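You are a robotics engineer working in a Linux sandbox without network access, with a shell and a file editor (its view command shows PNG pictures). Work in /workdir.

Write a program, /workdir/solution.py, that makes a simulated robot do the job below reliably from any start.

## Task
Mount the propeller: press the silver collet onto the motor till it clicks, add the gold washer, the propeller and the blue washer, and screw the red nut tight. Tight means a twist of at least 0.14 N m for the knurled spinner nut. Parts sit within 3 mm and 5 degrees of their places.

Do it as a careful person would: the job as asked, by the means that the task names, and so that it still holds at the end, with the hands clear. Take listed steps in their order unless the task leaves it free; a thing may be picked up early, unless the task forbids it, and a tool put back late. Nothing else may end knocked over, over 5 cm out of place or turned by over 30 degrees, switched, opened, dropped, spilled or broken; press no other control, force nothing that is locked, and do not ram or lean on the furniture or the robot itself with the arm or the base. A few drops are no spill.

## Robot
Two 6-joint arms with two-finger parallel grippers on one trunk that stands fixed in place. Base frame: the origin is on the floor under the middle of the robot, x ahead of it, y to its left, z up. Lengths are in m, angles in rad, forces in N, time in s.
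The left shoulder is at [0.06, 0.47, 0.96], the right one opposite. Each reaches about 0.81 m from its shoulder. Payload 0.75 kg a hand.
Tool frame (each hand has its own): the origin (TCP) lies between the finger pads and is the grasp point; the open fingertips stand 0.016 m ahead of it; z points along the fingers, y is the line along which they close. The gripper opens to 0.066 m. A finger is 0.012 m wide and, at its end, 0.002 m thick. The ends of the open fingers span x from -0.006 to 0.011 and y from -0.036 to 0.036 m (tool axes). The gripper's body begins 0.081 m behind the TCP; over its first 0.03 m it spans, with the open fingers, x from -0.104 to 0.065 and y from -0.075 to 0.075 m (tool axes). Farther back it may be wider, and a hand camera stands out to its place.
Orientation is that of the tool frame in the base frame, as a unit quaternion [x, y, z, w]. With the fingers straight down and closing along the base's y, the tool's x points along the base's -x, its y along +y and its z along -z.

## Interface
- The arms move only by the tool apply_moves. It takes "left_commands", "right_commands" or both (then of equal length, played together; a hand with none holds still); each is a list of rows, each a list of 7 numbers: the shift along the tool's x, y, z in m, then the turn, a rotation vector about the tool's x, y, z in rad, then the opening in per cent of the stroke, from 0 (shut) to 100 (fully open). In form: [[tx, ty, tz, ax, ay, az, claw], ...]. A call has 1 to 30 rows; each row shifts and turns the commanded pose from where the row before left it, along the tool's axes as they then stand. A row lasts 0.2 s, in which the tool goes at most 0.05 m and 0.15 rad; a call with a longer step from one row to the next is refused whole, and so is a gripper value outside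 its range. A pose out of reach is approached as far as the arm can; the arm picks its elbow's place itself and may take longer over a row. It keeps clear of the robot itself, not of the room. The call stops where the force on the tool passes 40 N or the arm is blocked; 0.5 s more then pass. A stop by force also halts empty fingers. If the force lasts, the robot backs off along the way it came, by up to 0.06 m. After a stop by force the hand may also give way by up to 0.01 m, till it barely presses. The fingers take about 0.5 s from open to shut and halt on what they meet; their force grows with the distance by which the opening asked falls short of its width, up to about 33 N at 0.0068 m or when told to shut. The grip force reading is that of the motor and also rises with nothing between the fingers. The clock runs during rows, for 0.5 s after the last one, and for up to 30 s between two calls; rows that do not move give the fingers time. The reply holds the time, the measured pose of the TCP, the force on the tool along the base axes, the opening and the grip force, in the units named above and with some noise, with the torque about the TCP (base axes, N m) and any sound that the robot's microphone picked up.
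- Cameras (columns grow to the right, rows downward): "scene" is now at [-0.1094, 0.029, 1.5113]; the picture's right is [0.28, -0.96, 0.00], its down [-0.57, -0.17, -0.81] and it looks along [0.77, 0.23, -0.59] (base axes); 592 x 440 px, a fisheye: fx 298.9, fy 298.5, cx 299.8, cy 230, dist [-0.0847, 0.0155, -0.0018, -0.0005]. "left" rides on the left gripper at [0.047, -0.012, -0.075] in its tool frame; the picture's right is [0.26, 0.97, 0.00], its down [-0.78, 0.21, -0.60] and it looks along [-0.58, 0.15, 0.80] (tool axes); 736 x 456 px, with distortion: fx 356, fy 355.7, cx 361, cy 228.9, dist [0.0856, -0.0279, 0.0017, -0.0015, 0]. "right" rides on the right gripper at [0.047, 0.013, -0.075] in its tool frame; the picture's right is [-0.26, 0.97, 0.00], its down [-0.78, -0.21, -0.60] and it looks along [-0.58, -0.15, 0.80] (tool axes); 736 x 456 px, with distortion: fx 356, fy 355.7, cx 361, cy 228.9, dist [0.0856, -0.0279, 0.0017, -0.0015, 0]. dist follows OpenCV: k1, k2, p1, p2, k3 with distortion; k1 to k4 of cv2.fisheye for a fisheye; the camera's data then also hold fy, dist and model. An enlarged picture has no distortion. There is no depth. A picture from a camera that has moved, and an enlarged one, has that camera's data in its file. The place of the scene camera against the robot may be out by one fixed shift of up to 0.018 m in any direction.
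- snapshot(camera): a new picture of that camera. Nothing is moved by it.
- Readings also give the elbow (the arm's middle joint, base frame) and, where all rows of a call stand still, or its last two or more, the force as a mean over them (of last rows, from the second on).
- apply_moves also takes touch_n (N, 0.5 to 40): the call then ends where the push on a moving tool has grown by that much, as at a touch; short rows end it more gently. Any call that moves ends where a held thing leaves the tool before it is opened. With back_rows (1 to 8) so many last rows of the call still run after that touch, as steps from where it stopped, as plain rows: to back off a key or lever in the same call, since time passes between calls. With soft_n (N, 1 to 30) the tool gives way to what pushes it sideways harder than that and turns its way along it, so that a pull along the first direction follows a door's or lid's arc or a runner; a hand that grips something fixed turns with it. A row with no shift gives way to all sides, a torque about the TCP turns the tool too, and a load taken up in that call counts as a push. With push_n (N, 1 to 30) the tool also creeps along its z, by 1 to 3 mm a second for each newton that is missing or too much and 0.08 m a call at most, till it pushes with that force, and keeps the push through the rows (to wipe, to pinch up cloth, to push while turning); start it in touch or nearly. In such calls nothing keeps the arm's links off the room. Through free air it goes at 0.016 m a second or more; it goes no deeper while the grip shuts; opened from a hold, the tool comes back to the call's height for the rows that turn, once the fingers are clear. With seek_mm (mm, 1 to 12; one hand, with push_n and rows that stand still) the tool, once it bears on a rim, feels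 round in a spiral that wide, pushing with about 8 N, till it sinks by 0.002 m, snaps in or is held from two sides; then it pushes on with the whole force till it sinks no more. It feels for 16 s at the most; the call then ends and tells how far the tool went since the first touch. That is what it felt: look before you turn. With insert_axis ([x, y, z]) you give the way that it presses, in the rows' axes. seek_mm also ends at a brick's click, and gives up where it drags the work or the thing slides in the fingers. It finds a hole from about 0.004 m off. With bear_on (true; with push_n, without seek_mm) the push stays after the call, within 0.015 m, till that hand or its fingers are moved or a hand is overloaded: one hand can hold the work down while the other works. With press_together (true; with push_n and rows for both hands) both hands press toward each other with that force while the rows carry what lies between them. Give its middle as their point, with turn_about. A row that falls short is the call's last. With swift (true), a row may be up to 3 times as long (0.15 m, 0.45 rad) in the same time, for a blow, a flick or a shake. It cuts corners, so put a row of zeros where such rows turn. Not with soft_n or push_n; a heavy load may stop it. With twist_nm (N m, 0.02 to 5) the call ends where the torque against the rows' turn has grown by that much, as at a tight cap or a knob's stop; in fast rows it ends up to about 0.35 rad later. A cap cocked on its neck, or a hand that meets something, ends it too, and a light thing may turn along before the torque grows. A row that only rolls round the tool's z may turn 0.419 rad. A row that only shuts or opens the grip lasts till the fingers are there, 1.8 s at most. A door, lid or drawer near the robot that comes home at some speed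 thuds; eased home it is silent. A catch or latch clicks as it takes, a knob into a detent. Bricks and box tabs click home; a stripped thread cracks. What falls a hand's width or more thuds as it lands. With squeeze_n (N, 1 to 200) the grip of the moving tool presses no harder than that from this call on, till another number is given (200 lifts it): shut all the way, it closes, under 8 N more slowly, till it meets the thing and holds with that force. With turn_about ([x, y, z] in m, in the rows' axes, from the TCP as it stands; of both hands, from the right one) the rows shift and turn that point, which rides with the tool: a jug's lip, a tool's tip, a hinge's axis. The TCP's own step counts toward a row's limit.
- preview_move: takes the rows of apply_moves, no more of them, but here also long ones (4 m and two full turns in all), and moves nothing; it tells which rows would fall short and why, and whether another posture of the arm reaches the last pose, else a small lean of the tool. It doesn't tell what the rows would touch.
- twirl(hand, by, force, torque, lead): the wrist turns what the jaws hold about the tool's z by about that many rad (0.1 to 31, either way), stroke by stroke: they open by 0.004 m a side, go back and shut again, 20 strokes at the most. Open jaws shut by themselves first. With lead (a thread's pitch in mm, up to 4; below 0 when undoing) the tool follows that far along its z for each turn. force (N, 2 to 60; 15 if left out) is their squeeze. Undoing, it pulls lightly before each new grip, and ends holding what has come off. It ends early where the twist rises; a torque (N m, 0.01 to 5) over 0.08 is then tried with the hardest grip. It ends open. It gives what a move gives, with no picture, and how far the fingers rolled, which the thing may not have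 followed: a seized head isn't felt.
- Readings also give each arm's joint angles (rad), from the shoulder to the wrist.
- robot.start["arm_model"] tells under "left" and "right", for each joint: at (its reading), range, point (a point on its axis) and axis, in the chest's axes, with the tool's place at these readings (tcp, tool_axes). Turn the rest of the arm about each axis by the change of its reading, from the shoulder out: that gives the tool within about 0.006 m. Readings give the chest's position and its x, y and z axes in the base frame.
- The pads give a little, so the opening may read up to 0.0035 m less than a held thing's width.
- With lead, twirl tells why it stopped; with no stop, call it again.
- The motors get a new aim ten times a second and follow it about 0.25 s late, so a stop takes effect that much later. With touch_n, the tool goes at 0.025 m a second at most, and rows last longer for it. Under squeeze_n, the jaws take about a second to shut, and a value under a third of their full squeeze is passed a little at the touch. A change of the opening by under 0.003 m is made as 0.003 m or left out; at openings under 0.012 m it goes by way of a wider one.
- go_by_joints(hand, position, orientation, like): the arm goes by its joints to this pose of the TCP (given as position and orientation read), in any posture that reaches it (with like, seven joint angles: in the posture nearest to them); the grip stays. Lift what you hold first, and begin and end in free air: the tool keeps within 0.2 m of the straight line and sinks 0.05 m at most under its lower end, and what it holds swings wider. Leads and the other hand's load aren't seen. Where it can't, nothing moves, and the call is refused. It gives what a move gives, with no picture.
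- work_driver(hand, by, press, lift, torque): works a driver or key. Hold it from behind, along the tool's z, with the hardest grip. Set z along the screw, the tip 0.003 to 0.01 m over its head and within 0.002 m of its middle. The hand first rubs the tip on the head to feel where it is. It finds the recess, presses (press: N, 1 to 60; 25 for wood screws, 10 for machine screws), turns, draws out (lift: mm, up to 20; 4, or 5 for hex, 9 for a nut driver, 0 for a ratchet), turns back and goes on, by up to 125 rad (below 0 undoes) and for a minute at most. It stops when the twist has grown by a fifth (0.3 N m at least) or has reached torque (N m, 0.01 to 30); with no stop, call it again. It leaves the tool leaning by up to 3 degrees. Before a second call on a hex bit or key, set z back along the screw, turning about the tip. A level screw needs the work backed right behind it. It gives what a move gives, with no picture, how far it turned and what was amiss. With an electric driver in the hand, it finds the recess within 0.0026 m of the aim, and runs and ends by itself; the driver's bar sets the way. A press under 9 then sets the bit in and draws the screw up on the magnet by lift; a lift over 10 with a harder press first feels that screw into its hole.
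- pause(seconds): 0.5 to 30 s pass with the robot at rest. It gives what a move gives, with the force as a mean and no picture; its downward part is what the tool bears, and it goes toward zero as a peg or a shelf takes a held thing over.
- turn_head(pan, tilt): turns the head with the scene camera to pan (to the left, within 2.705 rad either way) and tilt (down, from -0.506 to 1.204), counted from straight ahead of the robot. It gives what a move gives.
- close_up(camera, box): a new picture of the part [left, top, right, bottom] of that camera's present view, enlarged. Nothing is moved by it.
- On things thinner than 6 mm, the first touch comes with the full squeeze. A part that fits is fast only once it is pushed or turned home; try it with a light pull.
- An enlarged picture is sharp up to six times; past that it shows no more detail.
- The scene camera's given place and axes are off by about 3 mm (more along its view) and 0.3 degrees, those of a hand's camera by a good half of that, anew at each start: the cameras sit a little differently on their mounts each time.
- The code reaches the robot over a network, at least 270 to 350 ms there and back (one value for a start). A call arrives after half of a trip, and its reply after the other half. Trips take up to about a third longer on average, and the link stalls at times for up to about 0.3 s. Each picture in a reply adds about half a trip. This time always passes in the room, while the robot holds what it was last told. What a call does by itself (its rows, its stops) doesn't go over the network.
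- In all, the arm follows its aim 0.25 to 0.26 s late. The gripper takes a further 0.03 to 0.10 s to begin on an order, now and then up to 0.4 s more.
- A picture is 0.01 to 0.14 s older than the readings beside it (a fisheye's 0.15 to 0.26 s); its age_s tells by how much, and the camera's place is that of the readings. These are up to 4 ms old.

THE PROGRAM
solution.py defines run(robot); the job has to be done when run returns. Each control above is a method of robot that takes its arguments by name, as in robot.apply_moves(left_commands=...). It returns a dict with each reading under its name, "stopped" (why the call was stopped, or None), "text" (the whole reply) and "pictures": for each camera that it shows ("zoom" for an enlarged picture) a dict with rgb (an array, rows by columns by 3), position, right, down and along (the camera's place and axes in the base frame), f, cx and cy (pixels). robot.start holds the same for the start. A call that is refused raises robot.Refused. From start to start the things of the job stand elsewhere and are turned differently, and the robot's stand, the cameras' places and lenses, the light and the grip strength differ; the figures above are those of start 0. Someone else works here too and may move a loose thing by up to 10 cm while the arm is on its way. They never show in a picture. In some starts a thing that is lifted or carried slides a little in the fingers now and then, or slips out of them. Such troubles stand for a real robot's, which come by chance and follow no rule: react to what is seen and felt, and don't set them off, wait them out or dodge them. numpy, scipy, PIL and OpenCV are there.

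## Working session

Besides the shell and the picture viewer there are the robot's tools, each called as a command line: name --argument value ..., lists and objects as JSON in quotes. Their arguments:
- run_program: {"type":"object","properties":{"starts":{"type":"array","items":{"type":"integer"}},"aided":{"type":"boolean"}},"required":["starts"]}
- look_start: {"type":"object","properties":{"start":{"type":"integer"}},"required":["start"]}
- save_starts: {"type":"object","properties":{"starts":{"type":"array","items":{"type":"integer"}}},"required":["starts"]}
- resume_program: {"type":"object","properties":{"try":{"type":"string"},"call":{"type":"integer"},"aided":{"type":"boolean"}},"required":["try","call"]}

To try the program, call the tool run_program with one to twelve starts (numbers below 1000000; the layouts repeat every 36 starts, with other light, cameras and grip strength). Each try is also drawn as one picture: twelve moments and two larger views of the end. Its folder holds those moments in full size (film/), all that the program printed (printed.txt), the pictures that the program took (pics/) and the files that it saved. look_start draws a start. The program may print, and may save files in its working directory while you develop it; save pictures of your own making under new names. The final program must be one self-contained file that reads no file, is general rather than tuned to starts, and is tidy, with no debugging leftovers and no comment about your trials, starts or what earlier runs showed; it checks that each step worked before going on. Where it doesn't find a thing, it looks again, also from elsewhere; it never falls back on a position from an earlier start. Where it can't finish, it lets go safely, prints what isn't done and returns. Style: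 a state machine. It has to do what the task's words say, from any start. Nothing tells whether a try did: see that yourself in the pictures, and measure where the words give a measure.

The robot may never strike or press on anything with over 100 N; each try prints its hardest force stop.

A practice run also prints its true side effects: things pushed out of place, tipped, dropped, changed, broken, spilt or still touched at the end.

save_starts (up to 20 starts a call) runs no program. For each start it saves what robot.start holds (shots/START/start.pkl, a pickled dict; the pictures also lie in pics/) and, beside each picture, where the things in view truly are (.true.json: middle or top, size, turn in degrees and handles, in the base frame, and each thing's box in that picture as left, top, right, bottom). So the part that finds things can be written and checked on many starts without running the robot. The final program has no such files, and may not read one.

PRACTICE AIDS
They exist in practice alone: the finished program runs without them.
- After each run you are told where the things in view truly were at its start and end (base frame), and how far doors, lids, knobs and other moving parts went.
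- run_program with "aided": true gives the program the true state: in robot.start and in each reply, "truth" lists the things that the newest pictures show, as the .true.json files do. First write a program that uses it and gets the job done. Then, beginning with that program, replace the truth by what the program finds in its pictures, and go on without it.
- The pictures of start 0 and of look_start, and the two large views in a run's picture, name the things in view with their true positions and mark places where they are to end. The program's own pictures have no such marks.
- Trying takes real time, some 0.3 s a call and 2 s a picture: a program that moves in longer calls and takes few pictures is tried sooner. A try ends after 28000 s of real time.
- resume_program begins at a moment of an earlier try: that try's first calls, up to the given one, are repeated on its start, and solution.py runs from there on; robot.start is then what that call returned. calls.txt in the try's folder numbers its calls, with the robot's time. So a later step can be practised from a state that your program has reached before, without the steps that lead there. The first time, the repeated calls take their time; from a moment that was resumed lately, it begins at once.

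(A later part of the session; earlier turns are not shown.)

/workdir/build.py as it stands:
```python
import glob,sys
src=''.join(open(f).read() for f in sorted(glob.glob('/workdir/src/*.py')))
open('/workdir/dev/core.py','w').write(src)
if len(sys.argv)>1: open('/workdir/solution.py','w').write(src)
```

```bash
cd /workdir/src; wc -l *.py; cat build.py; cat 00_head.py 10_geometry.py 20_view.py 25_hand.py
```

```text
   24 00_head.py
   77 10_geometry.py
  143 20_view.py
   35 25_hand.py
  266 30_shapes.py
   24 35_parts.py
   77 38_search.py
  116 40_bench.py
  125 50_kinematics.py
  151 55_arm.py
   78 60_eyes.py
   99 65_room.py
  257 70_plan.py
  340 80_job.py
 1812 total
"""Mount a propeller: collet, gold washer, propeller, blue washer and spinner nut.

The head camera maps the bench.  The grain of the bench top in that map tells where a hand
camera truly is, which calibrates the soft arms.  Parts are located by fitting their outlines
to the pictures, on the bench, in the fingers and on the motor.  A state machine takes each
part through finding, picking, aligning, seating and checking, and then screws the nut tight.

Lengths are in metres and angles in radians; poses are 4 x 4 matrices in the base frame.
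"""
import collections
import enum
import itertools
from dataclasses import dataclass, field

import cv2
import numpy as np
from scipy.optimize import least_squares
from scipy.spatial.distance import cdist
from scipy.spatial.transform import Rotation

MM = 0.001
DEG = np.pi / 180
UP = np.array([0.0, 0.0, 1.0])
BENCH_Z = 0.86


# ---------------------------------------------------------------- geometry

def unit(v):
    v = np.asarray(v, float)
    return v / (np.linalg.norm(v, axis=-1, keepdims=True) + 1e-12)


def norm(v):
    return np.linalg.norm(v, axis=-1)


def wrap(angle):
    return (angle + np.pi) % (2 * np.pi) - np.pi


def rot(vector):
    return Rotation.from_rotvec(vector).as_matrix()


def rotvec(matrix):
    return Rotation.from_matrix(matrix).as_rotvec()


def frame(position=(0.0, 0.0, 0.0), axes=np.eye(3)):
    """Pose, or stack of poses, from positions and rotation matrices."""
    position, axes = np.asarray(position, float), np.asarray(axes, float)
    pose = np.zeros(np.broadcast_shapes(position.shape[:-1], axes.shape[:-2]) + (4, 4))
    pose[..., :3, :3], pose[..., :3, 3], pose[..., 3, 3] = axes, position, 1.0
    return pose


def spin(axis, angle):
    """Pose, or stack of poses, that turns about the x, y or z axis (0, 1, 2)."""
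    angle = np.asarray(angle, float)
    pose = np.broadcast_to(np.eye(4), angle.shape + (4, 4)).copy()
    i, j = (axis + 1) % 3, (axis + 2) % 3
    pose[..., i, i] = pose[..., j, j] = np.cos(angle)
    pose[..., j, i], pose[..., i, j] = np.sin(angle), -np.sin(angle)
    return pose


def inverse(pose):
    axes = np.swapaxes(pose[..., :3, :3], -1, -2)
    return frame(-(axes @ pose[..., :3, 3:])[..., 0], axes)


def apply(pose, points):
    return np.asarray(points) @ pose[:3, :3].T + pose[:3, 3]


def shifted(pose, shift):
    return frame(pose[..., :3, 3] + shift, pose[..., :3, :3])


def nudged(pose, step):
    """The pose shifted by step[:3] and turned about its own origin by step[3:], in base axes."""
    return frame(pose[:3, 3] + step[:3], rot(step[3:]) @ pose[:3, :3])


def difference(pose, other):
    """The step that nudges `other` onto `pose`."""
    return np.r_[pose[:3, 3] - other[:3, 3], rotvec(pose[:3, :3] @ other[:3, :3].T)]


def angle_between(a, b):
    return np.arccos(np.clip(np.sum(unit(a) * unit(b), -1), -1, 1))


def grid(*ranges):
    return np.stack(np.meshgrid(*ranges, indexing="ij"), -1).reshape(-1, len(ranges))


def span(half, step):
    count = int(round(half / step))
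    return step * np.arange(-count, count + 1)


# ---------------------------------------------------------------- pictures

class View:
    """A picture with its camera: pose (x right, y down, z ahead), lens and white balance."""

    def __init__(self, rgb, pose, focal, centre, model=None, lens=None, wood=None):
        self.rgb, self.pose, self.model, self.lens = rgb, pose, model, lens
        self.focal, self.centre = np.asarray(focal, float), np.asarray(centre, float)
        self.wood = wood
        self.valid = None
        self.hand = None
        self.placed = True
        self.maps = {}

    @classmethod
    def of(cls, picture):
        axes = np.array([picture["right"], picture["down"], picture["along"]], float).T
        pose = frame(picture["position"], Rotation.from_matrix(axes).as_matrix())
        return cls(picture["rgb"], pose, (picture["f"], picture.get("fy", picture["f"])),
                   (picture["cx"], picture["cy"]), picture.get("model"), picture.get("dist"))

    @property
    def eye(self):
        return self.pose[:3, 3]

    def distort(self, x, y):
        if self.model == "fisheye":
            r = np.hypot(x, y) + 1e-12
            t = np.arctan(r)
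            gain = t * np.polyval([*self.lens[3::-1], 1.0], t * t) / r
            return x * gain, y * gain
        if self.model:
            k1, k2, p1, p2, k3 = self.lens
            r2 = np.minimum(x * x + y * y, 2.5)
            gain = 1 + r2 * (k1 + r2 * (k2 + r2 * k3))
            return (x * gain + 2 * p1 * x * y + p2 * (r2 + 2 * x * x),
                    y * gain + 2 * p2 * x * y + p1 * (r2 + 2 * y * y))
        return x, y

    def project(self, points):
        local = (np.asarray(points) - self.eye) @ self.pose[:3, :3]
        depth = np.maximum(local[..., 2], 1e-4)
        plane = self.distort(local[..., 0] / depth, local[..., 1] / depth)
        return np.stack(plane, -1) * self.focal + self.centre

    def contains(self, pixels, margin=2):
        height, width = self.rgb.shape[:2]
        return ((pixels >= margin) & (pixels < (width - margin, height - margin))).all(-1)

    def pixel_size(self, point):
        return ((point - self.eye) @ self.pose[:3, 2]) / self.focal[0]

    def from_above(self, corner, size, step):
        """This picture as a camera at the same place would take it looking straight down.

        Rows run along x and columns along y of the bench top, from `corner` on.
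        """
        focal = (self.eye[2] - BENCH_Z) / step
        axes = np.array([[0.0, 1.0, 0.0], [1.0, 0.0, 0.0], [0.0, 0.0, -1.0]])
        centre = ((self.eye[:2] - corner) / step)[::-1]
        cells = grid(np.arange(size[0]), np.arange(size[1])) * step + corner
        pixels = self.project(np.c_[cells, np.full(len(cells), BENCH_Z)])
        pixels = pixels.reshape(*size, 2).astype(np.float32)
        top = View(cv2.remap(self.rgb, pixels, None, cv2.INTER_LINEAR), frame(self.eye, axes),
                   (focal, focal), centre, wood=self.wood)
        top.valid = self.contains(pixels)
        return top

    def reduced(self, factor):
        """The same view with pixels that are `factor` times as large."""
        rgb = cv2.resize(self.rgb, None, fx=1 / factor, fy=1 / factor, interpolation=cv2.INTER_AREA)
        small = View(rgb, self.pose, self.focal / factor, (self.centre + 0.5) / factor - 0.5,
                     self.model, self.lens, self.wood)
        small.hand = self.hand
        return small

    def tones(self):
        """Log brightness, log red/green and log green/blue of each pixel."""
        logs = np.log(cv2.GaussianBlur(self.rgb.astype(np.float32), (0, 0), 0.8) + 4)
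        return np.dstack([logs.max(2), logs[..., 0] - logs[..., 1], logs[..., 1] - logs[..., 2]])

    def find_wood(self):
        """The tone of the bench top, which serves as this camera's white balance."""
        tones = self.tones()[::3, ::3].reshape(-1, 3)
        brown = ((tones > (3.8, 0.08, 0.12)) & (tones < (5.54, 0.6, 0.8))).all(1)
        return np.median(tones[brown], 0) if brown.sum() > 500 else None

    def colour(self, name):
        """How well each pixel fits the named colour, from 0 to 1."""
        if name not in self.maps:
            tones = self.tones() - np.float32(self.wood)
            low, high, soft = (np.float32(x) for x in COLOURS[name])
            fit = np.clip(1 + np.minimum(tones - low, high - tones) / soft, 0, 1).min(2)
            if name == "shiny":
                fit *= self.glitter(tones[..., 0])
            self.maps[name] = fit if self.valid is None else fit * self.valid
        return self.maps[name]

    def glitter(self, light):
        """How much the brightness varies over a few millimetres, from 0 to 1."""
        size = np.clip(1.2 * MM * self.focal[0] / max(self.eye[2] - BENCH_Z, 0.1), 1, 10)
        detail = np.abs(light - cv2.GaussianBlur(light, (0, 0), 1.5 * size))
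        return np.clip(cv2.GaussianBlur(detail, (0, 0), size) / 0.06 - 0.3, 0, 1)

    def edges(self):
        """Edge strength from 0 to 1 for each of eight edge directions, a little spread out."""
        if "edges" not in self.maps:
            image = cv2.GaussianBlur(self.rgb.astype(np.float32), (0, 0), 0.7)
            level = cv2.GaussianBlur(image, (0, 0), 2.5) + 12
            across, down = (contrast(cv2.Sobel(image, -1, *d) / 8 / level) for d in ((1, 0), (0, 1)))
            xx, yy, xy = ((a * b).sum(2) for a, b in ((across, across), (down, down), (across, down)))
            strength, direction = np.sqrt(xx + yy), np.arctan2(2 * xy, xx - yy)
            strength = strength / (strength + 0.08)
            layers = []
            for k in range(8):
                layer = strength * np.maximum(np.cos(direction - k * np.pi / 4), 0) ** 2
                layer = cv2.GaussianBlur(cv2.dilate(layer, np.ones((2, 2))), (0, 0), 0.8)
                layers.append(layer)
            self.maps["edges"] = np.array(layers)
        return self.maps["edges"]


def contrast(change):
    """A relative change of colour, weighted so that hue counts for more than shade."""
    shade = change.mean(-1, keepdims=True)
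    return 0.5 * shade + 1.5 * (change - shade)


TYPICAL_WOOD = np.array([4.9, 0.24, 0.33])
# Ranges of brightness, red/green and green/blue (logs, relative to the wood), and their softness.
COLOURS = {
    "wood": ((-1.2, -0.06, -0.1), (0.7, 0.06, 0.1), (0.2, 0.04, 0.06)),
    "red": ((-1.3, 0.45, -0.7), (1.5, 4.0, 0.15), (0.3, 0.2, 0.2)),
    "gold": ((-1.3, -0.25, 0.45), (1.5, 0.25, 4.0), (0.3, 0.1, 0.2)),
    "blue": ((-1.3, -4.0, -2.0), (1.5, -0.75, -0.75), (0.3, 0.2, 0.15)),
    "orange": ((-0.3, 0.17, 0.1), (1.5, 0.7, 0.9), (0.3, 0.08, 0.1)),
    "grey": ((-1.2, -0.6, -0.65), (0.3, -0.25, -0.28), (0.3, 0.1, 0.1)),
    "silver": ((-0.4, -0.5, -0.6), (1.5, -0.15, -0.15), (0.4, 0.1, 0.1)),
    "shiny": ((-0.9, -0.5, -0.6), (1.5, -0.03, -0.03), (0.4, 0.1, 0.1)),
    "black": ((-4.0, -0.6, -0.7), (-1.1, 0.2, 0.1), (0.3, 0.2, 0.2)),
}


# ---------------------------------------------------------------- the shape of a hand

# The hand's body as boxes in the tool frame: the lowest and the highest corner of each.
BODY = np.array([
    [(-28, -48, -80), (28, 48, -40)], [(-39, -76, -104), (18, 76, -78)],
    [(18, -25, -112), (65, 25, -73)], [(-103, -22, -139), (-39, 22, -91)],
    [(-117, -22, -139), (-103, 22, -112)], [(-40, -45, -160), (40, 45, -104)],
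    [(-35, -35, -235), (35, 35, -160)]], np.float32) * MM
BODY_CORNERS = np.vstack([grid(*box.T) for box in BODY])
FINGERTIPS = grid([0.5 * MM, 6.5 * MM], [-0.5, 0.5], [16 * MM])


def finger_gap(points, shut, opened):
    """Distance of points in the tool frame from the fingers, between these two openings."""
    x, y, back = points[..., 0], np.abs(points[..., 1]), 16 * MM - points[..., 2]
    return np.max([-back, back - 60 * MM, 0.92 * (0.5 * MM - 0.41 * back - x),
                   x - 6.5 * MM - 0.22 * back, shut / 2 - 1.1 * MM + 0.1 * back - y,
                   0.92 * (y - opened / 2 - 1 * MM - 0.42 * back)], 0)


def body_gap(points):
    """Distance of points in the tool frame from the hand's body."""
    x, y, z = np.moveaxis(points, -1, 0)
    gap = np.inf
    for low, high in BODY:
        outside = [np.maximum(low[k] - c, c - high[k]) for k, c in enumerate((x, y, z))]
        gap = np.minimum(gap, np.maximum(np.maximum(outside[0], outside[1]), outside[2]))
    return gap


def in_frames(poses, points):
    """The points as seen from each of a stack of poses."""
    return np.float32(points - poses[..., None, :3, 3]) @ np.float32(poses[..., :3, :3])cat: build.py: No such file or directory
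```

```bash
cd /workdir/src; cat 30_shapes.py 35_parts.py
```

```text
# ---------------------------------------------------------------- shapes and outline fitting

class Shape:
    """A turned part.  Its z axis points up once it is mounted; its origin is at its base.

    The profile lists (radius, height, sharp) in mm, outward along the base and then upward.
    Marks are further points (x, y, z in mm) by colour that help to tell it from other things.
    """

    CELL = 0.25 * MM

    def __init__(self, name, colour, profile, marks=None):
        self.name, self.colour = name, colour
        self.profile = np.array([p[:2] for p in profile], float) * MM
        self.sharp = np.array([bool(p[2]) for p in profile])
        self.radius, self.height = self.profile.max(0)
        self.middle = np.array([0.0, 0.0, self.height / 2])
        self.marks = {c: np.array(points, float) * MM for c, points in (marks or {}).items()}
        size = (np.array([self.height, self.radius]) / self.CELL).astype(int) + 6
        section = np.zeros(size + (0, 4), np.uint8)
        corners = (self.profile / self.CELL + (4, 2)).round().astype(np.int32)
        corners[self.profile[:, 0] == 0, 0] = 0
        cv2.fillPoly(section, [corners], 1)
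        self.section = cv2.erode(section, np.ones((3, 3)))[:, 4:] > 0
        self.skin = self.surface(max(self.radius / 3.5, 2.5 * MM))

    def holds(self, points):
        """Which of these points, in the shape's own frame, lie inside it."""
        rows = np.clip(points[..., 2] / self.CELL + 2.5, 0, self.section.shape[0] - 1)
        columns = np.hypot(points[..., 0], points[..., 1]) / self.CELL + 0.5
        columns = np.minimum(columns, self.section.shape[1] - 1)
        return self.section[rows.astype(int), columns.astype(int)]

    def faces(self, step):
        """Rings (radius, height) that cover the surface, with the outward normal of each."""
        starts, runs = self.profile[:-1], np.diff(self.profile, axis=0)
        counts = np.maximum(1, np.rint(norm(runs) / step)).astype(int)
        face = np.repeat(np.arange(len(runs)), counts)
        share = (np.arange(len(face)) - (np.cumsum(counts) - counts)[face] + 0.5) / counts[face]
        return starts[face] + share[:, None] * runs[face], unit(runs[:, ::-1] * (1, -1))[face]

    def surface(self, step):
        """Points all over the surface, and their normals."""
        points, normals = [], []
        for (radius, height), (out, up) in zip(*self.faces(step)):
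            count = max(4, int(2 * np.pi * radius / step))
            points.append(ring(radius, height, count))
            normals.append(ring(out, up, count))
        return np.vstack(points), np.vstack(normals)

    def outline(self, eye, step):
        """Points on rims and silhouettes as seen from `eye`, and the directions across them."""
        points, normals = [], []
        for radius, height in self.profile[self.sharp]:
            rim = ring(radius, height, max(12, int(2 * np.pi * radius / step)))
            points.append(rim)
            normals.append(unit(rim * (1, 1, 0) * (height - eye[2]) - np.outer((rim - eye)[:, :2] * rim[:, :2] @ (1, 1), UP)))
        (radius, height), (out, up) = (columns.T for columns in self.faces(step))
        cosine = (out * radius - up * (eye[2] - height)) / (out * norm(eye[:2]) + 1e-12)
        grazed = np.abs(cosine) < 1
        for side in (-1, 1):
            turn = np.arctan2(eye[1], eye[0]) + side * np.arccos(np.clip(cosine, -1, 1))
            points.append(np.c_[radius * np.cos(turn), radius * np.sin(turn), height][grazed])
            normals.append(np.c_[out * np.cos(turn), out * np.sin(turn), up][grazed])
        return np.vstack(points), np.vstack(normals)


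def ring(radius, height, count):
    turn = (np.arange(count) + 0.5) * 2 * np.pi / count
    return np.c_[radius * np.cos(turn), radius * np.sin(turn), np.full(count, height)]


SIGHT_LINE = np.geomspace(0.4 * MM, 60 * MM, 22)[:, None, None]
FAR_SIGHT_LINE = np.arange(50 * MM, 260 * MM, 12 * MM)[:, None, None]


def visible(view, points, solids):
    """Which points the view shows, past the given (shape, pose) solids and the hand."""
    towards = unit(view.eye - points)
    line = points + SIGHT_LINE * towards
    seen = view.contains(view.project(points), 4)
    for shape, pose in solids:
        seen &= ~shape.holds(apply(inverse(pose), line)).any(0)
    if view.hand:
        tool, width = view.hand
        seen &= finger_gap(in_frames(tool, line), width, width).min(0) > 0.8 * MM
        if norm(view.eye - tool[:3, 3]) > 0.3:
            seen &= body_gap(in_frames(tool, points + FAR_SIGHT_LINE * towards)).min(0) > 0
    return seen


def seen_outline(view, shape, pose, step, others=()):
    points, normals = shape.outline(apply(inverse(pose), view.eye), step)
    points, normals = apply(pose, points), normals @ pose[:3, :3].T
    seen = visible(view, points, [(shape, pose), *others])
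    return points[seen], normals[seen]


def look_up(view, image, points, shifts, layers=0):
    """Values of a map (in the given layers) at the points, for each shift of the points."""
    height, width = image.shape[-2:]
    axes = view.pose[:3, :3] * (*view.focal, 1)
    own, moves = np.float32((points - view.eye) @ axes), np.float32(shifts @ axes)
    x, y, depth = (own[:, k] + moves[:, k, None] for k in range(3))
    column = np.clip(x / depth + np.float32(view.centre[0] + 0.5), 0, width - 1).astype(np.int32)
    row = np.clip(y / depth + np.float32(view.centre[1] + 0.5), 0, height - 1).astype(np.int32)
    return image.ravel()[(layers * height + row) * width + column]


def halo(view, shape, pose):
    """Points that appear a little outside the shape's silhouette."""
    middle = apply(pose, shape.middle)
    ray = unit(middle - view.eye)
    side = unit(np.cross(ray, view.pose[:3, 1]))
    plane = np.array([side, np.cross(ray, side)])
    flat = (apply(pose, shape.skin[0]) - middle) @ plane.T
    directions = ring(1, 0, 24)[:, :2]
    outermost = flat[np.argmax(directions @ flat.T, 1)]
    hull = outermost + 5.5 * MM * directions
    return middle + np.vstack([hull, *(hull + t * (np.roll(hull, 1, 0) - hull) for t in (0.33, 0.67))]) @ plane


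def colour_score(view, shape, pose, shifts, others=()):
    """How much the shape's visible parts show their colours and its surroundings do not."""
    points, normals = apply(pose, shape.skin[0]), shape.skin[1] @ pose[:3, :3].T
    facing = points[np.sum(normals * unit(view.eye - points), 1) > 0.35]
    groups = [(shape.colour, facing[::len(facing) // 40 + 1])]
    groups += [(colour, apply(pose, marks)) for colour, marks in shape.marks.items()]
    groups = [(c, p[visible(view, p, [(shape, pose), *others])]) for c, p in groups]
    scores = [look_up(view, view.colour(c), p, shifts).mean(1) for c, p in groups if len(p)]
    if not scores:
        return np.zeros(len(shifts))
    outside = look_up(view, view.colour(shape.colour), halo(view, shape, pose)[::2], shifts).mean(1)
    return np.mean(scores, 0) * (1 - outside)


def scan(view, shape, pose, shifts, others=()):
    """How well the view agrees with the shape at this pose moved by each of the shifts."""
    points, normals = seen_outline(view, shape, pose, 3 * MM, others)
    if len(points) < 8:
        return np.zeros(len(shifts))
    across = view.project(points + MM * normals) - view.project(points)
    layers = np.rint(np.arctan2(across[:, 1], across[:, 0]) * 8 / np.pi).astype(np.int32) % 8
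    edges = look_up(view, view.edges(), points, shifts, layers).mean(1)
    return edges * (0.2 + colour_score(view, shape, pose, shifts, others))


class Edges:
    """The edge strength across a shape's outline, sampled in one or more views."""

    SAMPLES = 41

    def __init__(self, views, shape, pose, reach, others):
        self.offsets = np.linspace(-reach, reach, self.SAMPLES)
        centre = apply(pose, shape.middle)
        rows, strengths, pixels = [np.zeros((0, 6))], [np.zeros((0, self.SAMPLES))], [[]]
        for view in views:
            pixel = view.pixel_size(centre)
            step = max(1.2 * MM, 3 * pixel)
            points, normals = seen_outline(view, shape, pose, step, others)
            if len(points):
                strengths.append(self.sample(view, points, normals, step, pixel))
                rows.append(np.c_[normals, np.cross(points - pose[:3, 3], normals)])
                pixels.append(np.full(len(points), pixel))
        self.jacobian, self.strength = np.vstack(rows), np.vstack(strengths)
        self.noise = 0.1 * MM + 0.4 * np.concatenate(pixels)

    def sample(self, view, points, normals, step, pixel):
        along = unit(np.cross(normals, points - view.eye))
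        spacing = self.offsets[1] - self.offsets[0]
        lines = points[:, None] + self.offsets[:, None] * normals[:, None]
        colours = np.mean([cv2.remap(view.rgb, view.project(lines + t * step * along[:, None])
                                     .astype(np.float32), None, cv2.INTER_LINEAR,
                                     borderMode=cv2.BORDER_REPLICATE)
                           for t in (-0.4, -0.2, 0, 0.2, 0.4)], 0, dtype=np.float32)
        width = max(0.8 * pixel / spacing, 0.6)
        sharp, level = (cv2.GaussianBlur(colours, (0, 1), sigma, borderType=cv2.BORDER_REPLICATE)
                        for sigma in (width, 5 * width))
        strength = norm(contrast(np.gradient(sharp, axis=1) * 2 * width / (level + 12)))
        return strength / (strength + 0.06)

    def best_step(self, spread, rng):
        """The step of the pose, among many tried at random, that puts most of it on edges."""
        strength = self.strength - self.strength.mean(1, keepdims=True)
        strength = np.pad(strength.astype(np.float32), ((0, 0), (1, 1)))
        spacing, index = self.offsets[1] - self.offsets[0], np.arange(len(strength))
        best, scale = np.zeros(6), 1.0
        for blur in (2.0, 1.5, 1.0, 0.6):
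            smooth = cv2.GaussianBlur(strength, (0, 1), blur)
            draws = best + scale * rng.standard_normal((900, 6)) * rng.random((900, 1)) ** 0.5
            draws[0] = best
            slots = draws @ (self.jacobian @ spread).T / spacing + self.SAMPLES / 2 + 1
            score = smooth[index, np.clip(slots, 0, self.SAMPLES + 1).astype(int)].mean(1)
            best, scale = draws[np.argmax(score - 0.003 * (draws ** 2).sum(1))], scale / 2
        return spread @ best

    def nearest(self):
        """For each outline point the offset of the most likely edge, and its weight."""
        s, index = self.strength, np.arange(len(self.strength))
        peak = np.zeros_like(s)
        peak[:, 1:-1] = s[:, 1:-1] * (s[:, 1:-1] >= s[:, :-2]) * (s[:, 1:-1] > s[:, 2:])
        closeness = 1 / (1 + (self.offsets / (2.5 * self.noise[:, None])) ** 2)
        k = np.clip(np.argmax(peak ** 2 * closeness, 1), 1, self.SAMPLES - 2)
        before, at, after = s[index, k - 1], s[index, k], s[index, k + 1]
        part = np.clip(0.5 * (before - after) / np.minimum(before - 2 * at + after, -1e-6), -1, 1)
        offset = self.offsets[k] + part * (self.offsets[1] - self.offsets[0])
        weight = np.clip(peak[index, k] / 0.5, 0, 1) ** 2 / (1 + (offset / (1.5 * self.noise)) ** 2)
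        return offset, weight


@dataclass
class Fit:
    pose: np.ndarray
    support: float
    colour: float

    @property
    def score(self):
        return self.support * (0.2 + self.colour)


def leeway(shift, turn, axes=np.eye(3)):
    """How far a pose may be off: shifts (mm) and turns (degrees) along the given axes."""
    spread = np.zeros((6, 6))
    spread[:3, :3] = axes * np.asarray(shift) * MM
    spread[3:, 3:] = axes * np.asarray(turn) * DEG
    return spread


def fit(views, shape, pose, spread, others=(), reach=3 * MM):
    """The pose near the given one at which the shape's outline lies on edges in the views."""
    views = [v for v in views if v.contains(v.project(apply(pose, shape.middle)), -30)]
    rng = np.random.default_rng(0)
    axis = pose[:3, 2]
    spread = spread.copy()
    spread[3:] -= np.outer(axis, axis @ spread[3:])
    spread[:3] -= np.cross(spread[3:].T, axis * shape.middle[2]).T
    start, found = pose, np.zeros(6)
    for stage in range(7):
        edges = Edges(views, shape, pose, reach if stage < 1 else 1.5 * MM, others)
        if len(edges.strength) < 12:
            return Fit(start, 0.0, 0.0)
        if stage < 2:
            scale = min(1.0, 0.6 * edges.offsets[-1] / norm(edges.jacobian @ spread).mean())
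            found += np.linalg.pinv(spread) @ edges.best_step(spread * scale, rng)
        else:
            offset, weight = edges.nearest()
            rows = edges.jacobian @ spread / edges.noise[:, None]
            weighted = 0.2 * rows.T * weight
            found += np.linalg.solve(weighted @ rows + np.eye(6),
                                     weighted @ (offset / edges.noise) - found)
        pose = nudged(start, spread @ found)
    return judge(views, shape, pose, others)


def judge(views, shape, pose, others=()):
    """How well the views bear out the shape at this very pose."""
    strength = Edges(views, shape, pose, 3 * MM, others).strength
    if len(strength) < 12:
        return Fit(pose, 0.0, 0.0)
    middle = Edges.SAMPLES // 2
    support = strength[:, middle - 1:middle + 2].max(1).mean() - strength.mean()
    colour = max(colour_score(view, shape, pose, np.zeros((1, 3)), others)[0] for view in views)
    return Fit(pose, float(support), float(colour))


def washer(name, colour, bore, radius, height, marks=None):
    corners = [(bore, 0), (radius, 0), (radius, height), (bore, height), (bore, 0)]
    return Shape(name, colour, [(*c, i < 4) for i, c in enumerate(corners)], marks)


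COLLET = Shape("silver collet", "shiny", [
    (3.2, 14, 0), (3.2, 0, 1), (8.5, 0, 1), (8.5, 5, 1), (6, 5, 1), (6, 16, 1), (3.85, 18, 0),
    (3.85, 47, 0), (2.9, 48, 1), (0, 48, 0), (0, 14, 0)])
GOLD = washer("gold washer", "gold", 6.3, 14, 13)
PROPELLER = washer("propeller", "grey", 4.3, 11, 12, {
    "grey": [(x * s, y, 6) for s in (-1, 1) for x in range(25, 96, 10) for y in (-3, 3)],
    "orange": [(x * s, 0, 6) for s in (-1, 1) for x in (110, 114, 118, 122)]})
PEG_SEAT = 19 * MM
BLUE = washer("blue washer", "blue", 4.3, 12, 5)
NUT = Shape("red nut", "red", [
    (4, 14, 0), (4, 0, 1), (15, 0, 1), (15, 14, 1), (14.5, 18, 0), (13.2, 23, 0), (11, 28, 0),
    (8, 33, 0), (4.5, 37, 0), (2, 38.7, 0), (0, 39, 0), (0, 14, 0)])
MOTOR = Shape("motor", "black", [
    (0, 62, 0), (21, 62, 1), (21, 91.3, 0), (20.5, 92, 1), (20.5, 94.3, 1), (9, 100.5, 0),
    (7, 100.5, 1), (7, 102, 1), (3, 102, 0), (3, 117, 1), (2, 118, 1), (0, 118, 0)], {
    "red": [(x, y, 99) for x in (-10, 10) for y in (-10, 10)] + [(-22, y, 58) for y in (-6, 0, 6)],
    "silver": [(x, y, 8) for x in (-35, -15, 5) for y in (-48, -36, 36, 48)]})
```

```bash
cd /workdir/src; cat 38_search.py 40_bench.py 50_kinematics.py
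```

```text
# ---------------------------------------------------------------- searching for parts

def attitudes(shape):
    """The ways in which a part may rest on a flat top, as poses with its middle over the origin."""
    turns = spin(2, np.arange(0, 360, 12) * DEG)
    if shape is PROPELLER:
        return list(spin(2, np.arange(0, 180, 3) * DEG))
    if shape in (COLLET, NUT):
        tilt, height = (96 * DEG, 6 * MM) if shape is COLLET else (90 * DEG, shape.radius)
        return [np.eye(4), *(frame(height * UP) @ turns @ spin(1, tilt) @ frame(-shape.middle))]
    if shape is BLUE:
        return [np.eye(4), frame(PEG_SEAT * UP)]
    if shape is GOLD:
        return [np.eye(4), *(frame(11 * MM * UP) @ turns[::4] @ spin(1, 22 * DEG) @ frame(-shape.middle))]
    return [np.eye(4)]


def search(view, shape, spots, count=4):
    """The likeliest resting poses of the shape over the given spots (x, y), the best first."""
    resting = attitudes(shape)
    spots = np.c_[spots, np.full(len(spots), BENCH_Z)]
    blur = 0.4 * shape.radius / view.pixel_size(spots.mean(0))
    tinted = cv2.GaussianBlur(view.colour(shape.colour), (0, 0), blur)
    spots = spots[look_up(view, tinted, apply(resting[-1], [shape.middle]), spots)[:, 0] > 0.15]
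    if shape is PROPELLER:
        spots = spots[between_tips(view, spots)]
    side = 0.2 * (view.eye[2] - BENCH_Z)
    cells, found = np.floor(spots[:, :2] / side) @ (1000, 1), []
    for cell in np.unique(cells):
        group = spots[cells == cell]
        centre = group.mean(0)
        scores = np.array([scan(view, shape, shifted(pose, centre), group - centre) for pose in resting])
        for _ in range(2):
            k, i = np.unravel_index(scores.argmax(), scores.shape)
            found.append((scores[k, i], shifted(resting[k], group[i])))
            scores[:, norm(group - group[i]) < 15 * MM] = 0
    best = []
    for score, pose in sorted(found, key=lambda entry: -entry[0]):
        if score > 0 and all(norm(apply(pose, shape.middle) - apply(p, shape.middle)) > 8 * MM for p in best):
            best.append(pose)
    return best[:count]


def between_tips(view, spots):
    """Which spots have something orange at the distance of a blade's tip."""
    orange = cv2.GaussianBlur(view.colour("orange"), (0, 0), 2)
    tips = look_up(view, orange, ring(116 * MM, 6 * MM, 90), spots)
    return tips.max(1, initial=0) > 0.6


def triangulate(first, second, shape, pose, others):
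    """The part's pose from two sets of views.  The first ones alone gave this pose, but they
    cannot tell how high the part lies or how it is tilted towards them."""
    middle = apply(pose, shape.middle)
    ray = unit(first[0].eye - middle)
    lowest = apply(pose, shape.skin[0])[:, 2].min() - BENCH_Z
    shifts = np.outer(np.arange(-4 * MM, 24 * MM, MM) - lowest, ray / ray[2])
    shifts = (shifts[:, None] + grid(span(MM, MM), span(MM, MM), [0])).reshape(-1, 3)
    pivot = unit(np.cross(ray, pose[:3, 2]))
    coarse, starts = second.reduced(0.45 * MM / second.pixel_size(middle)), []
    for tilt in span(18 * DEG, 6 * DEG) * (shape in (COLLET, NUT)) if lies_down(pose) else [0]:
        tilted = frame(middle, rot(tilt * pivot)) @ frame(-middle) @ pose
        scores = scan(coarse, shape, tilted, shifts, others)
        starts.append((scores.max(), shifted(tilted, shifts[scores.argmax()])))
    starts.sort(key=lambda entry: -entry[0])
    turn = (10, 10, 0) if shape is GOLD else 4
    fits = [fit([*first, second], shape, start, leeway(1.5, turn), others) for _, start in starts[:3]]
    best = max(fits, key=lambda f: f.score)
    return judge([second], shape, best.pose, others)


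def aim_blades(top, pose):
    """The propeller's pose, turned about its axis so that its blades lie as the view shows."""
    poses = pose @ spin(2, span(6 * DEG, 0.5 * DEG))
    return max(poses, key=lambda p: colour_score(top, PROPELLER, p, np.zeros((1, 3)))[0])


# ---------------------------------------------------------------- the map of the bench

def on_bench(pose, rays):
    """Where rays, given in a camera's axes, meet the bench top (x, y)."""
    rays = rays @ pose[:3, :3].T
    return pose[:2, 3] + rays[:, :2] * ((BENCH_Z - pose[2, 3]) / rays[:, 2:])


def rays_to(pose, spots):
    return apply(inverse(pose), np.c_[spots, np.full(len(spots), BENCH_Z)])


def grain(top):
    """The fine pattern of the bare wood in a view from above, and where the wood is bare."""
    bare = cv2.erode((top.colour("wood") > 0.5).astype(np.float32), np.ones((7, 7)))

    def blur(image, sigma):
        return (cv2.GaussianBlur(image * bare, (0, 0), sigma)
                / (cv2.GaussianBlur(bare, (0, 0), sigma) + 1e-4))

    light = np.log(top.rgb.sum(2, dtype=np.float32) + 3)
    detail = blur(light, 0.9) - blur(light, 4)
    return np.clip(detail / (np.sqrt(blur(detail ** 2, 5)) + 0.003), -2, 2) * bare, bare


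class BenchMap:
    """The head camera's enlarged pictures, joined into one view from above."""

    CORNER = np.array([0.15, -0.55])
    SIZE = (700, 1200)

    def __init__(self, tiles):
        self.tiles = tiles
        self.camera = tiles[0].pose
        self.grain = np.zeros(self.SIZE, np.float32)
        bare, count = np.zeros_like(self.grain), np.zeros_like(self.grain)
        colours = np.zeros(self.SIZE + (3,), np.float32)
        for tile in tiles:
            self.top = tile.from_above(self.CORNER, self.SIZE, MM)
            pattern, weight = grain(self.top)
            self.grain += pattern
            bare += weight
            colours += self.top.rgb * self.top.valid[..., None]
            count += self.top.valid
        self.grain /= np.maximum(bare, 1)
        self.bare = bare > 0
        self.top.rgb = (colours / np.maximum(count, 1)[..., None]).astype(np.uint8)
        self.top.valid, self.top.maps = count > 0, {}

    def cell(self, points):
        cells = np.rint((np.asarray(points)[..., :2] - self.CORNER) / MM).astype(int)
        return np.clip(cells, 0, np.array(self.SIZE) - 1)

    def match(self, view, half, reach, stride):
        """Patches of grain in the view: their rays, and their places on the map."""
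        low, high = self.cell(view.eye - 0.36), self.cell(view.eye + 0.36)
        if (high - low).min() < 60:
            return np.zeros((0, 3)), np.zeros((0, 2))
        corner = self.CORNER + low * MM
        pattern, bare = grain(view.from_above(corner, high - low, MM))
        side = 2 * half + 1
        share = cv2.blur(bare, (side, side))
        known = np.pad(self.grain, reach + half)[low[0]:, low[1]:]
        found = []
        for i, j in grid(*(np.arange(half, n - half, stride) for n in high - low)):
            if share[i, j] < 0.7:
                continue
            patch = pattern[i - half:i + half + 1, j - half:j + half + 1]
            window = known[i:i + side + 2 * reach, j:j + side + 2 * reach]
            likeness = cv2.matchTemplate(window, patch, cv2.TM_CCORR) / patch.size
            a, b = np.unravel_index(likeness.argmax(), likeness.shape)
            if 0 < a < 2 * reach and 0 < b < 2 * reach and likeness[a, b] > 0.12:
                found.append((i, j, i + a - reach + summit(*likeness[a - 1:a + 2, b]),
                              j + b - reach + summit(*likeness[a, b - 1:b + 2])))
        found = np.reshape(found, (-1, 4)) * MM + np.tile(corner, 2)
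        return rays_to(view.pose, found[:, :2]), found[:, 2:]

    def place(self, view, rough):
        """Correct the view's pose by the grain; gives the matches that agree, or None."""
        start = view.pose
        stages = [(16, 50, 20, 1.0)] * rough + [(12, 8, 16, 0.5), (10, 3, 12, 0.3)]
        for half, reach, stride, tolerance in stages:
            rays, spots = self.match(view, half, reach, stride)
            if reach > 10 and len(spots):
                agree = consensus(on_bench(view.pose, rays), spots)
                rays, spots = rays[agree], spots[agree]
            if len(spots) < 6:
                view.pose = start
                return None
            pose = view.pose

            def misfit(step):
                errors = (on_bench(nudged(pose, step), rays) - spots) / (tolerance * MM)
                return np.r_[errors.ravel(), step[:3] / 0.02, step[3:] / 0.08]

            step = least_squares(misfit, np.zeros(6), loss="cauchy", x_scale=[MM] * 3 + [0.005] * 3).x
            view.pose = nudged(pose, step)
        agree = norm(on_bench(view.pose, rays) - spots) < 0.6 * MM
        if agree.sum() < max(25, 0.4 * len(spots)):
            view.pose = start
            return None
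        return rays[agree], spots[agree]


def summit(before, at, after):
    return 0.5 * (before - after) / (before - 2 * at + after - 1e-9)


def consensus(expected, spots):
    """The largest group of matches that are displaced alike."""
    shift, apart = spots - expected, norm(expected[:, None] - expected)
    alike = norm(shift[:, None] - shift) < 1.5 * MM + 0.1 * apart
    neighbours = (alike & (apart < 0.08)).sum(1)
    return alike[neighbours.argmax()] & (neighbours >= 3)


# ---------------------------------------------------------------- kinematics and calibration

UPPER_ARM, FOREARM, HAND_LENGTH = 0.3059, 0.3, 0.1997
JOINT_LOW = np.array([-2.9, -1.5, 0.22, -2.9, 0.25, -2.95])
JOINT_HIGH = np.array([2.9, 1.35, 2.6, 2.9, 1.98, 2.95])


def links(shoulder, angles):
    """Elbow and wrist positions and the tool's pose for (a stack of) joint angles."""
    a = np.moveaxis(angles, -1, 0)
    elbow = frame(shoulder) @ spin(2, a[0]) @ spin(1, a[1]) @ frame(UPPER_ARM * UP)
    wrist = elbow @ spin(1, a[2]) @ frame(FOREARM * UP)
    tool = wrist @ spin(2, a[3]) @ spin(1, a[4]) @ spin(2, a[5]) @ frame(HAND_LENGTH * UP)
    return elbow[..., :3, 3], wrist[..., :3, 3], tool


def forward(shoulder, angles):
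    return links(shoulder, angles)[2]


def solve(shoulder, tool):
    """Joint angles, elbow up, for (a stack of) tool poses; a straight elbow if out of reach."""
    x, y, z = np.moveaxis(tool[..., :3, 3] - HAND_LENGTH * tool[..., :3, 2] - shoulder, -1, 0)
    cosine = (x * x + y * y + z * z - UPPER_ARM ** 2 - FOREARM ** 2) / (2 * UPPER_ARM * FOREARM)
    waist, elbow = np.arctan2(y, x), np.arccos(np.clip(cosine, -1, 1))
    pitch = (np.arctan2(np.hypot(x, y), z)
             - np.arctan2(FOREARM * np.sin(elbow), UPPER_ARM + FOREARM * np.cos(elbow)))
    w = spin(1, -pitch - elbow) @ spin(2, -waist) @ tool
    return np.stack([waist, pitch, elbow, np.arctan2(w[..., 1, 2], w[..., 0, 2]),
                     np.arccos(np.clip(w[..., 2, 2], -1, 1)),
                     np.arctan2(w[..., 2, 1], -w[..., 2, 0])], -1)


def slack(angles):
    """How far the joints are from the nearest end of their working range."""
    return np.minimum(angles - JOINT_LOW, JOINT_HIGH - angles).min(-1)


class ArmModel:
    """Where the hand truly is, given the joint readings.

    Its errors are six joint offsets, a shift and turn of the camera on its mount and a shift
    of the shoulder.  What the newest picture still shows beyond these is kept as `rest`.
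    """

    PRIOR = np.r_[[1.5 * DEG] * 3, [3.5 * DEG] * 3, [1.2 * MM] * 3, [0.2 * DEG] * 3, [0.7 * MM] * 3]
    LOOSE = np.r_[PRIOR[:12], [4 * MM] * 3]
    NOISE = np.r_[[0.3 * MM] * 3, [0.08 * DEG] * 3]

    def __init__(self, shoulder, mount):
        self.shoulder, self.mount = shoulder, mount
        self.errors, self.rest = np.zeros(15), np.zeros(6)
        self.sightings = []

    def camera_with(self, errors, angles):
        tool = forward(self.shoulder + errors[12:], angles + errors[:6])
        return tool @ nudged(self.mount, errors[6:12])

    def tool(self, angles):
        tool = forward(self.shoulder + self.errors[12:], angles + self.errors[:6])
        return frame(tool[..., :3, 3] + self.rest[:3], rot(self.rest[3:]) @ tool[..., :3, :3])

    def camera(self, angles):
        return self.tool(angles) @ nudged(self.mount, self.errors[6:12])

    def angles(self, tool):
        """The joint readings at which the hand is truly at this pose."""
        tool = frame(tool[..., :3, 3] - self.rest[:3], rot(-self.rest[3:]) @ tool[..., :3, :3])
        return solve(self.shoulder + self.errors[12:], tool) - self.errors[:6]

    def room(self, angles):
        """The joints' slack, as read and in truth."""
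        return np.minimum(slack(angles), (angles + self.errors[:6] - JOINT_LOW)[..., [2, 4]].min(-1))

    def learn(self, angles, camera):
        """Take in one more sighting of the camera's true pose."""
        self.sightings.append((angles, camera))
        readings, seen = (np.array(column) for column in zip(*self.sightings[-40:]))

        def misfit(scaled):
            cameras = self.camera_with(scaled * self.LOOSE, readings)
            turns = rotvec(cameras[:, :3, :3] @ np.swapaxes(seen[:, :3, :3], 1, 2))
            gaps = np.c_[cameras[:, :3, 3] - seen[:, :3, 3], turns]
            return np.r_[(gaps / self.NOISE).ravel(), scaled]

        self.errors = least_squares(misfit, self.errors / self.LOOSE, loss="soft_l1",
                                    f_scale=2, max_nfev=12).x * self.LOOSE
        self.rest = np.zeros(6)
        tool = camera @ inverse(nudged(self.mount, self.errors[6:12]))
        self.rest = difference(tool, self.tool(angles))


HEAD_PRIOR = np.r_[[10 * MM] * 3, [0.3 * DEG] * 3]


def calibrate(head, models, shots):
    """Solve for the head camera's error and the arms' errors together.

    Each shot is (model, joint readings, located pose, rays of the hand camera, the same spots
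    as rays of the head camera).  Gives the head camera's correction and each shot's pose.
    """
    shots = [(m, q, pose, a[::len(a) // 60 + 1], b[::len(a) // 60 + 1]) for m, q, pose, a, b in shots]
    first = 6 + 15 * len(models)

    def unpack(x):
        errors = x[6:first].reshape(-1, 15) * ArmModel.PRIOR
        poses = [nudged(shot[2], step * ArmModel.NOISE) for shot, step in zip(shots, x[first:].reshape(-1, 6))]
        return x[:6] * HEAD_PRIOR, errors, poses

    def misfit(x):
        correction, errors, poses = unpack(x)
        true_head, terms = nudged(head, correction), [x[:first]]
        for (model, angles, _, own, theirs), pose in zip(shots, poses):
            terms.append((on_bench(pose, own) - on_bench(true_head, theirs)).ravel() / (0.25 * MM))
            expected = model.camera_with(errors[models.index(model)], angles)
            terms.append(difference(pose, expected) / ArmModel.NOISE)
        return np.concatenate(terms)

    result = least_squares(misfit, np.zeros(first + 6 * len(shots)), method="lm", max_nfev=600)
    correction, errors, poses = unpack(result.x)
    for model, own in zip(models, errors):
        model.errors = own
    return correction, poses
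```

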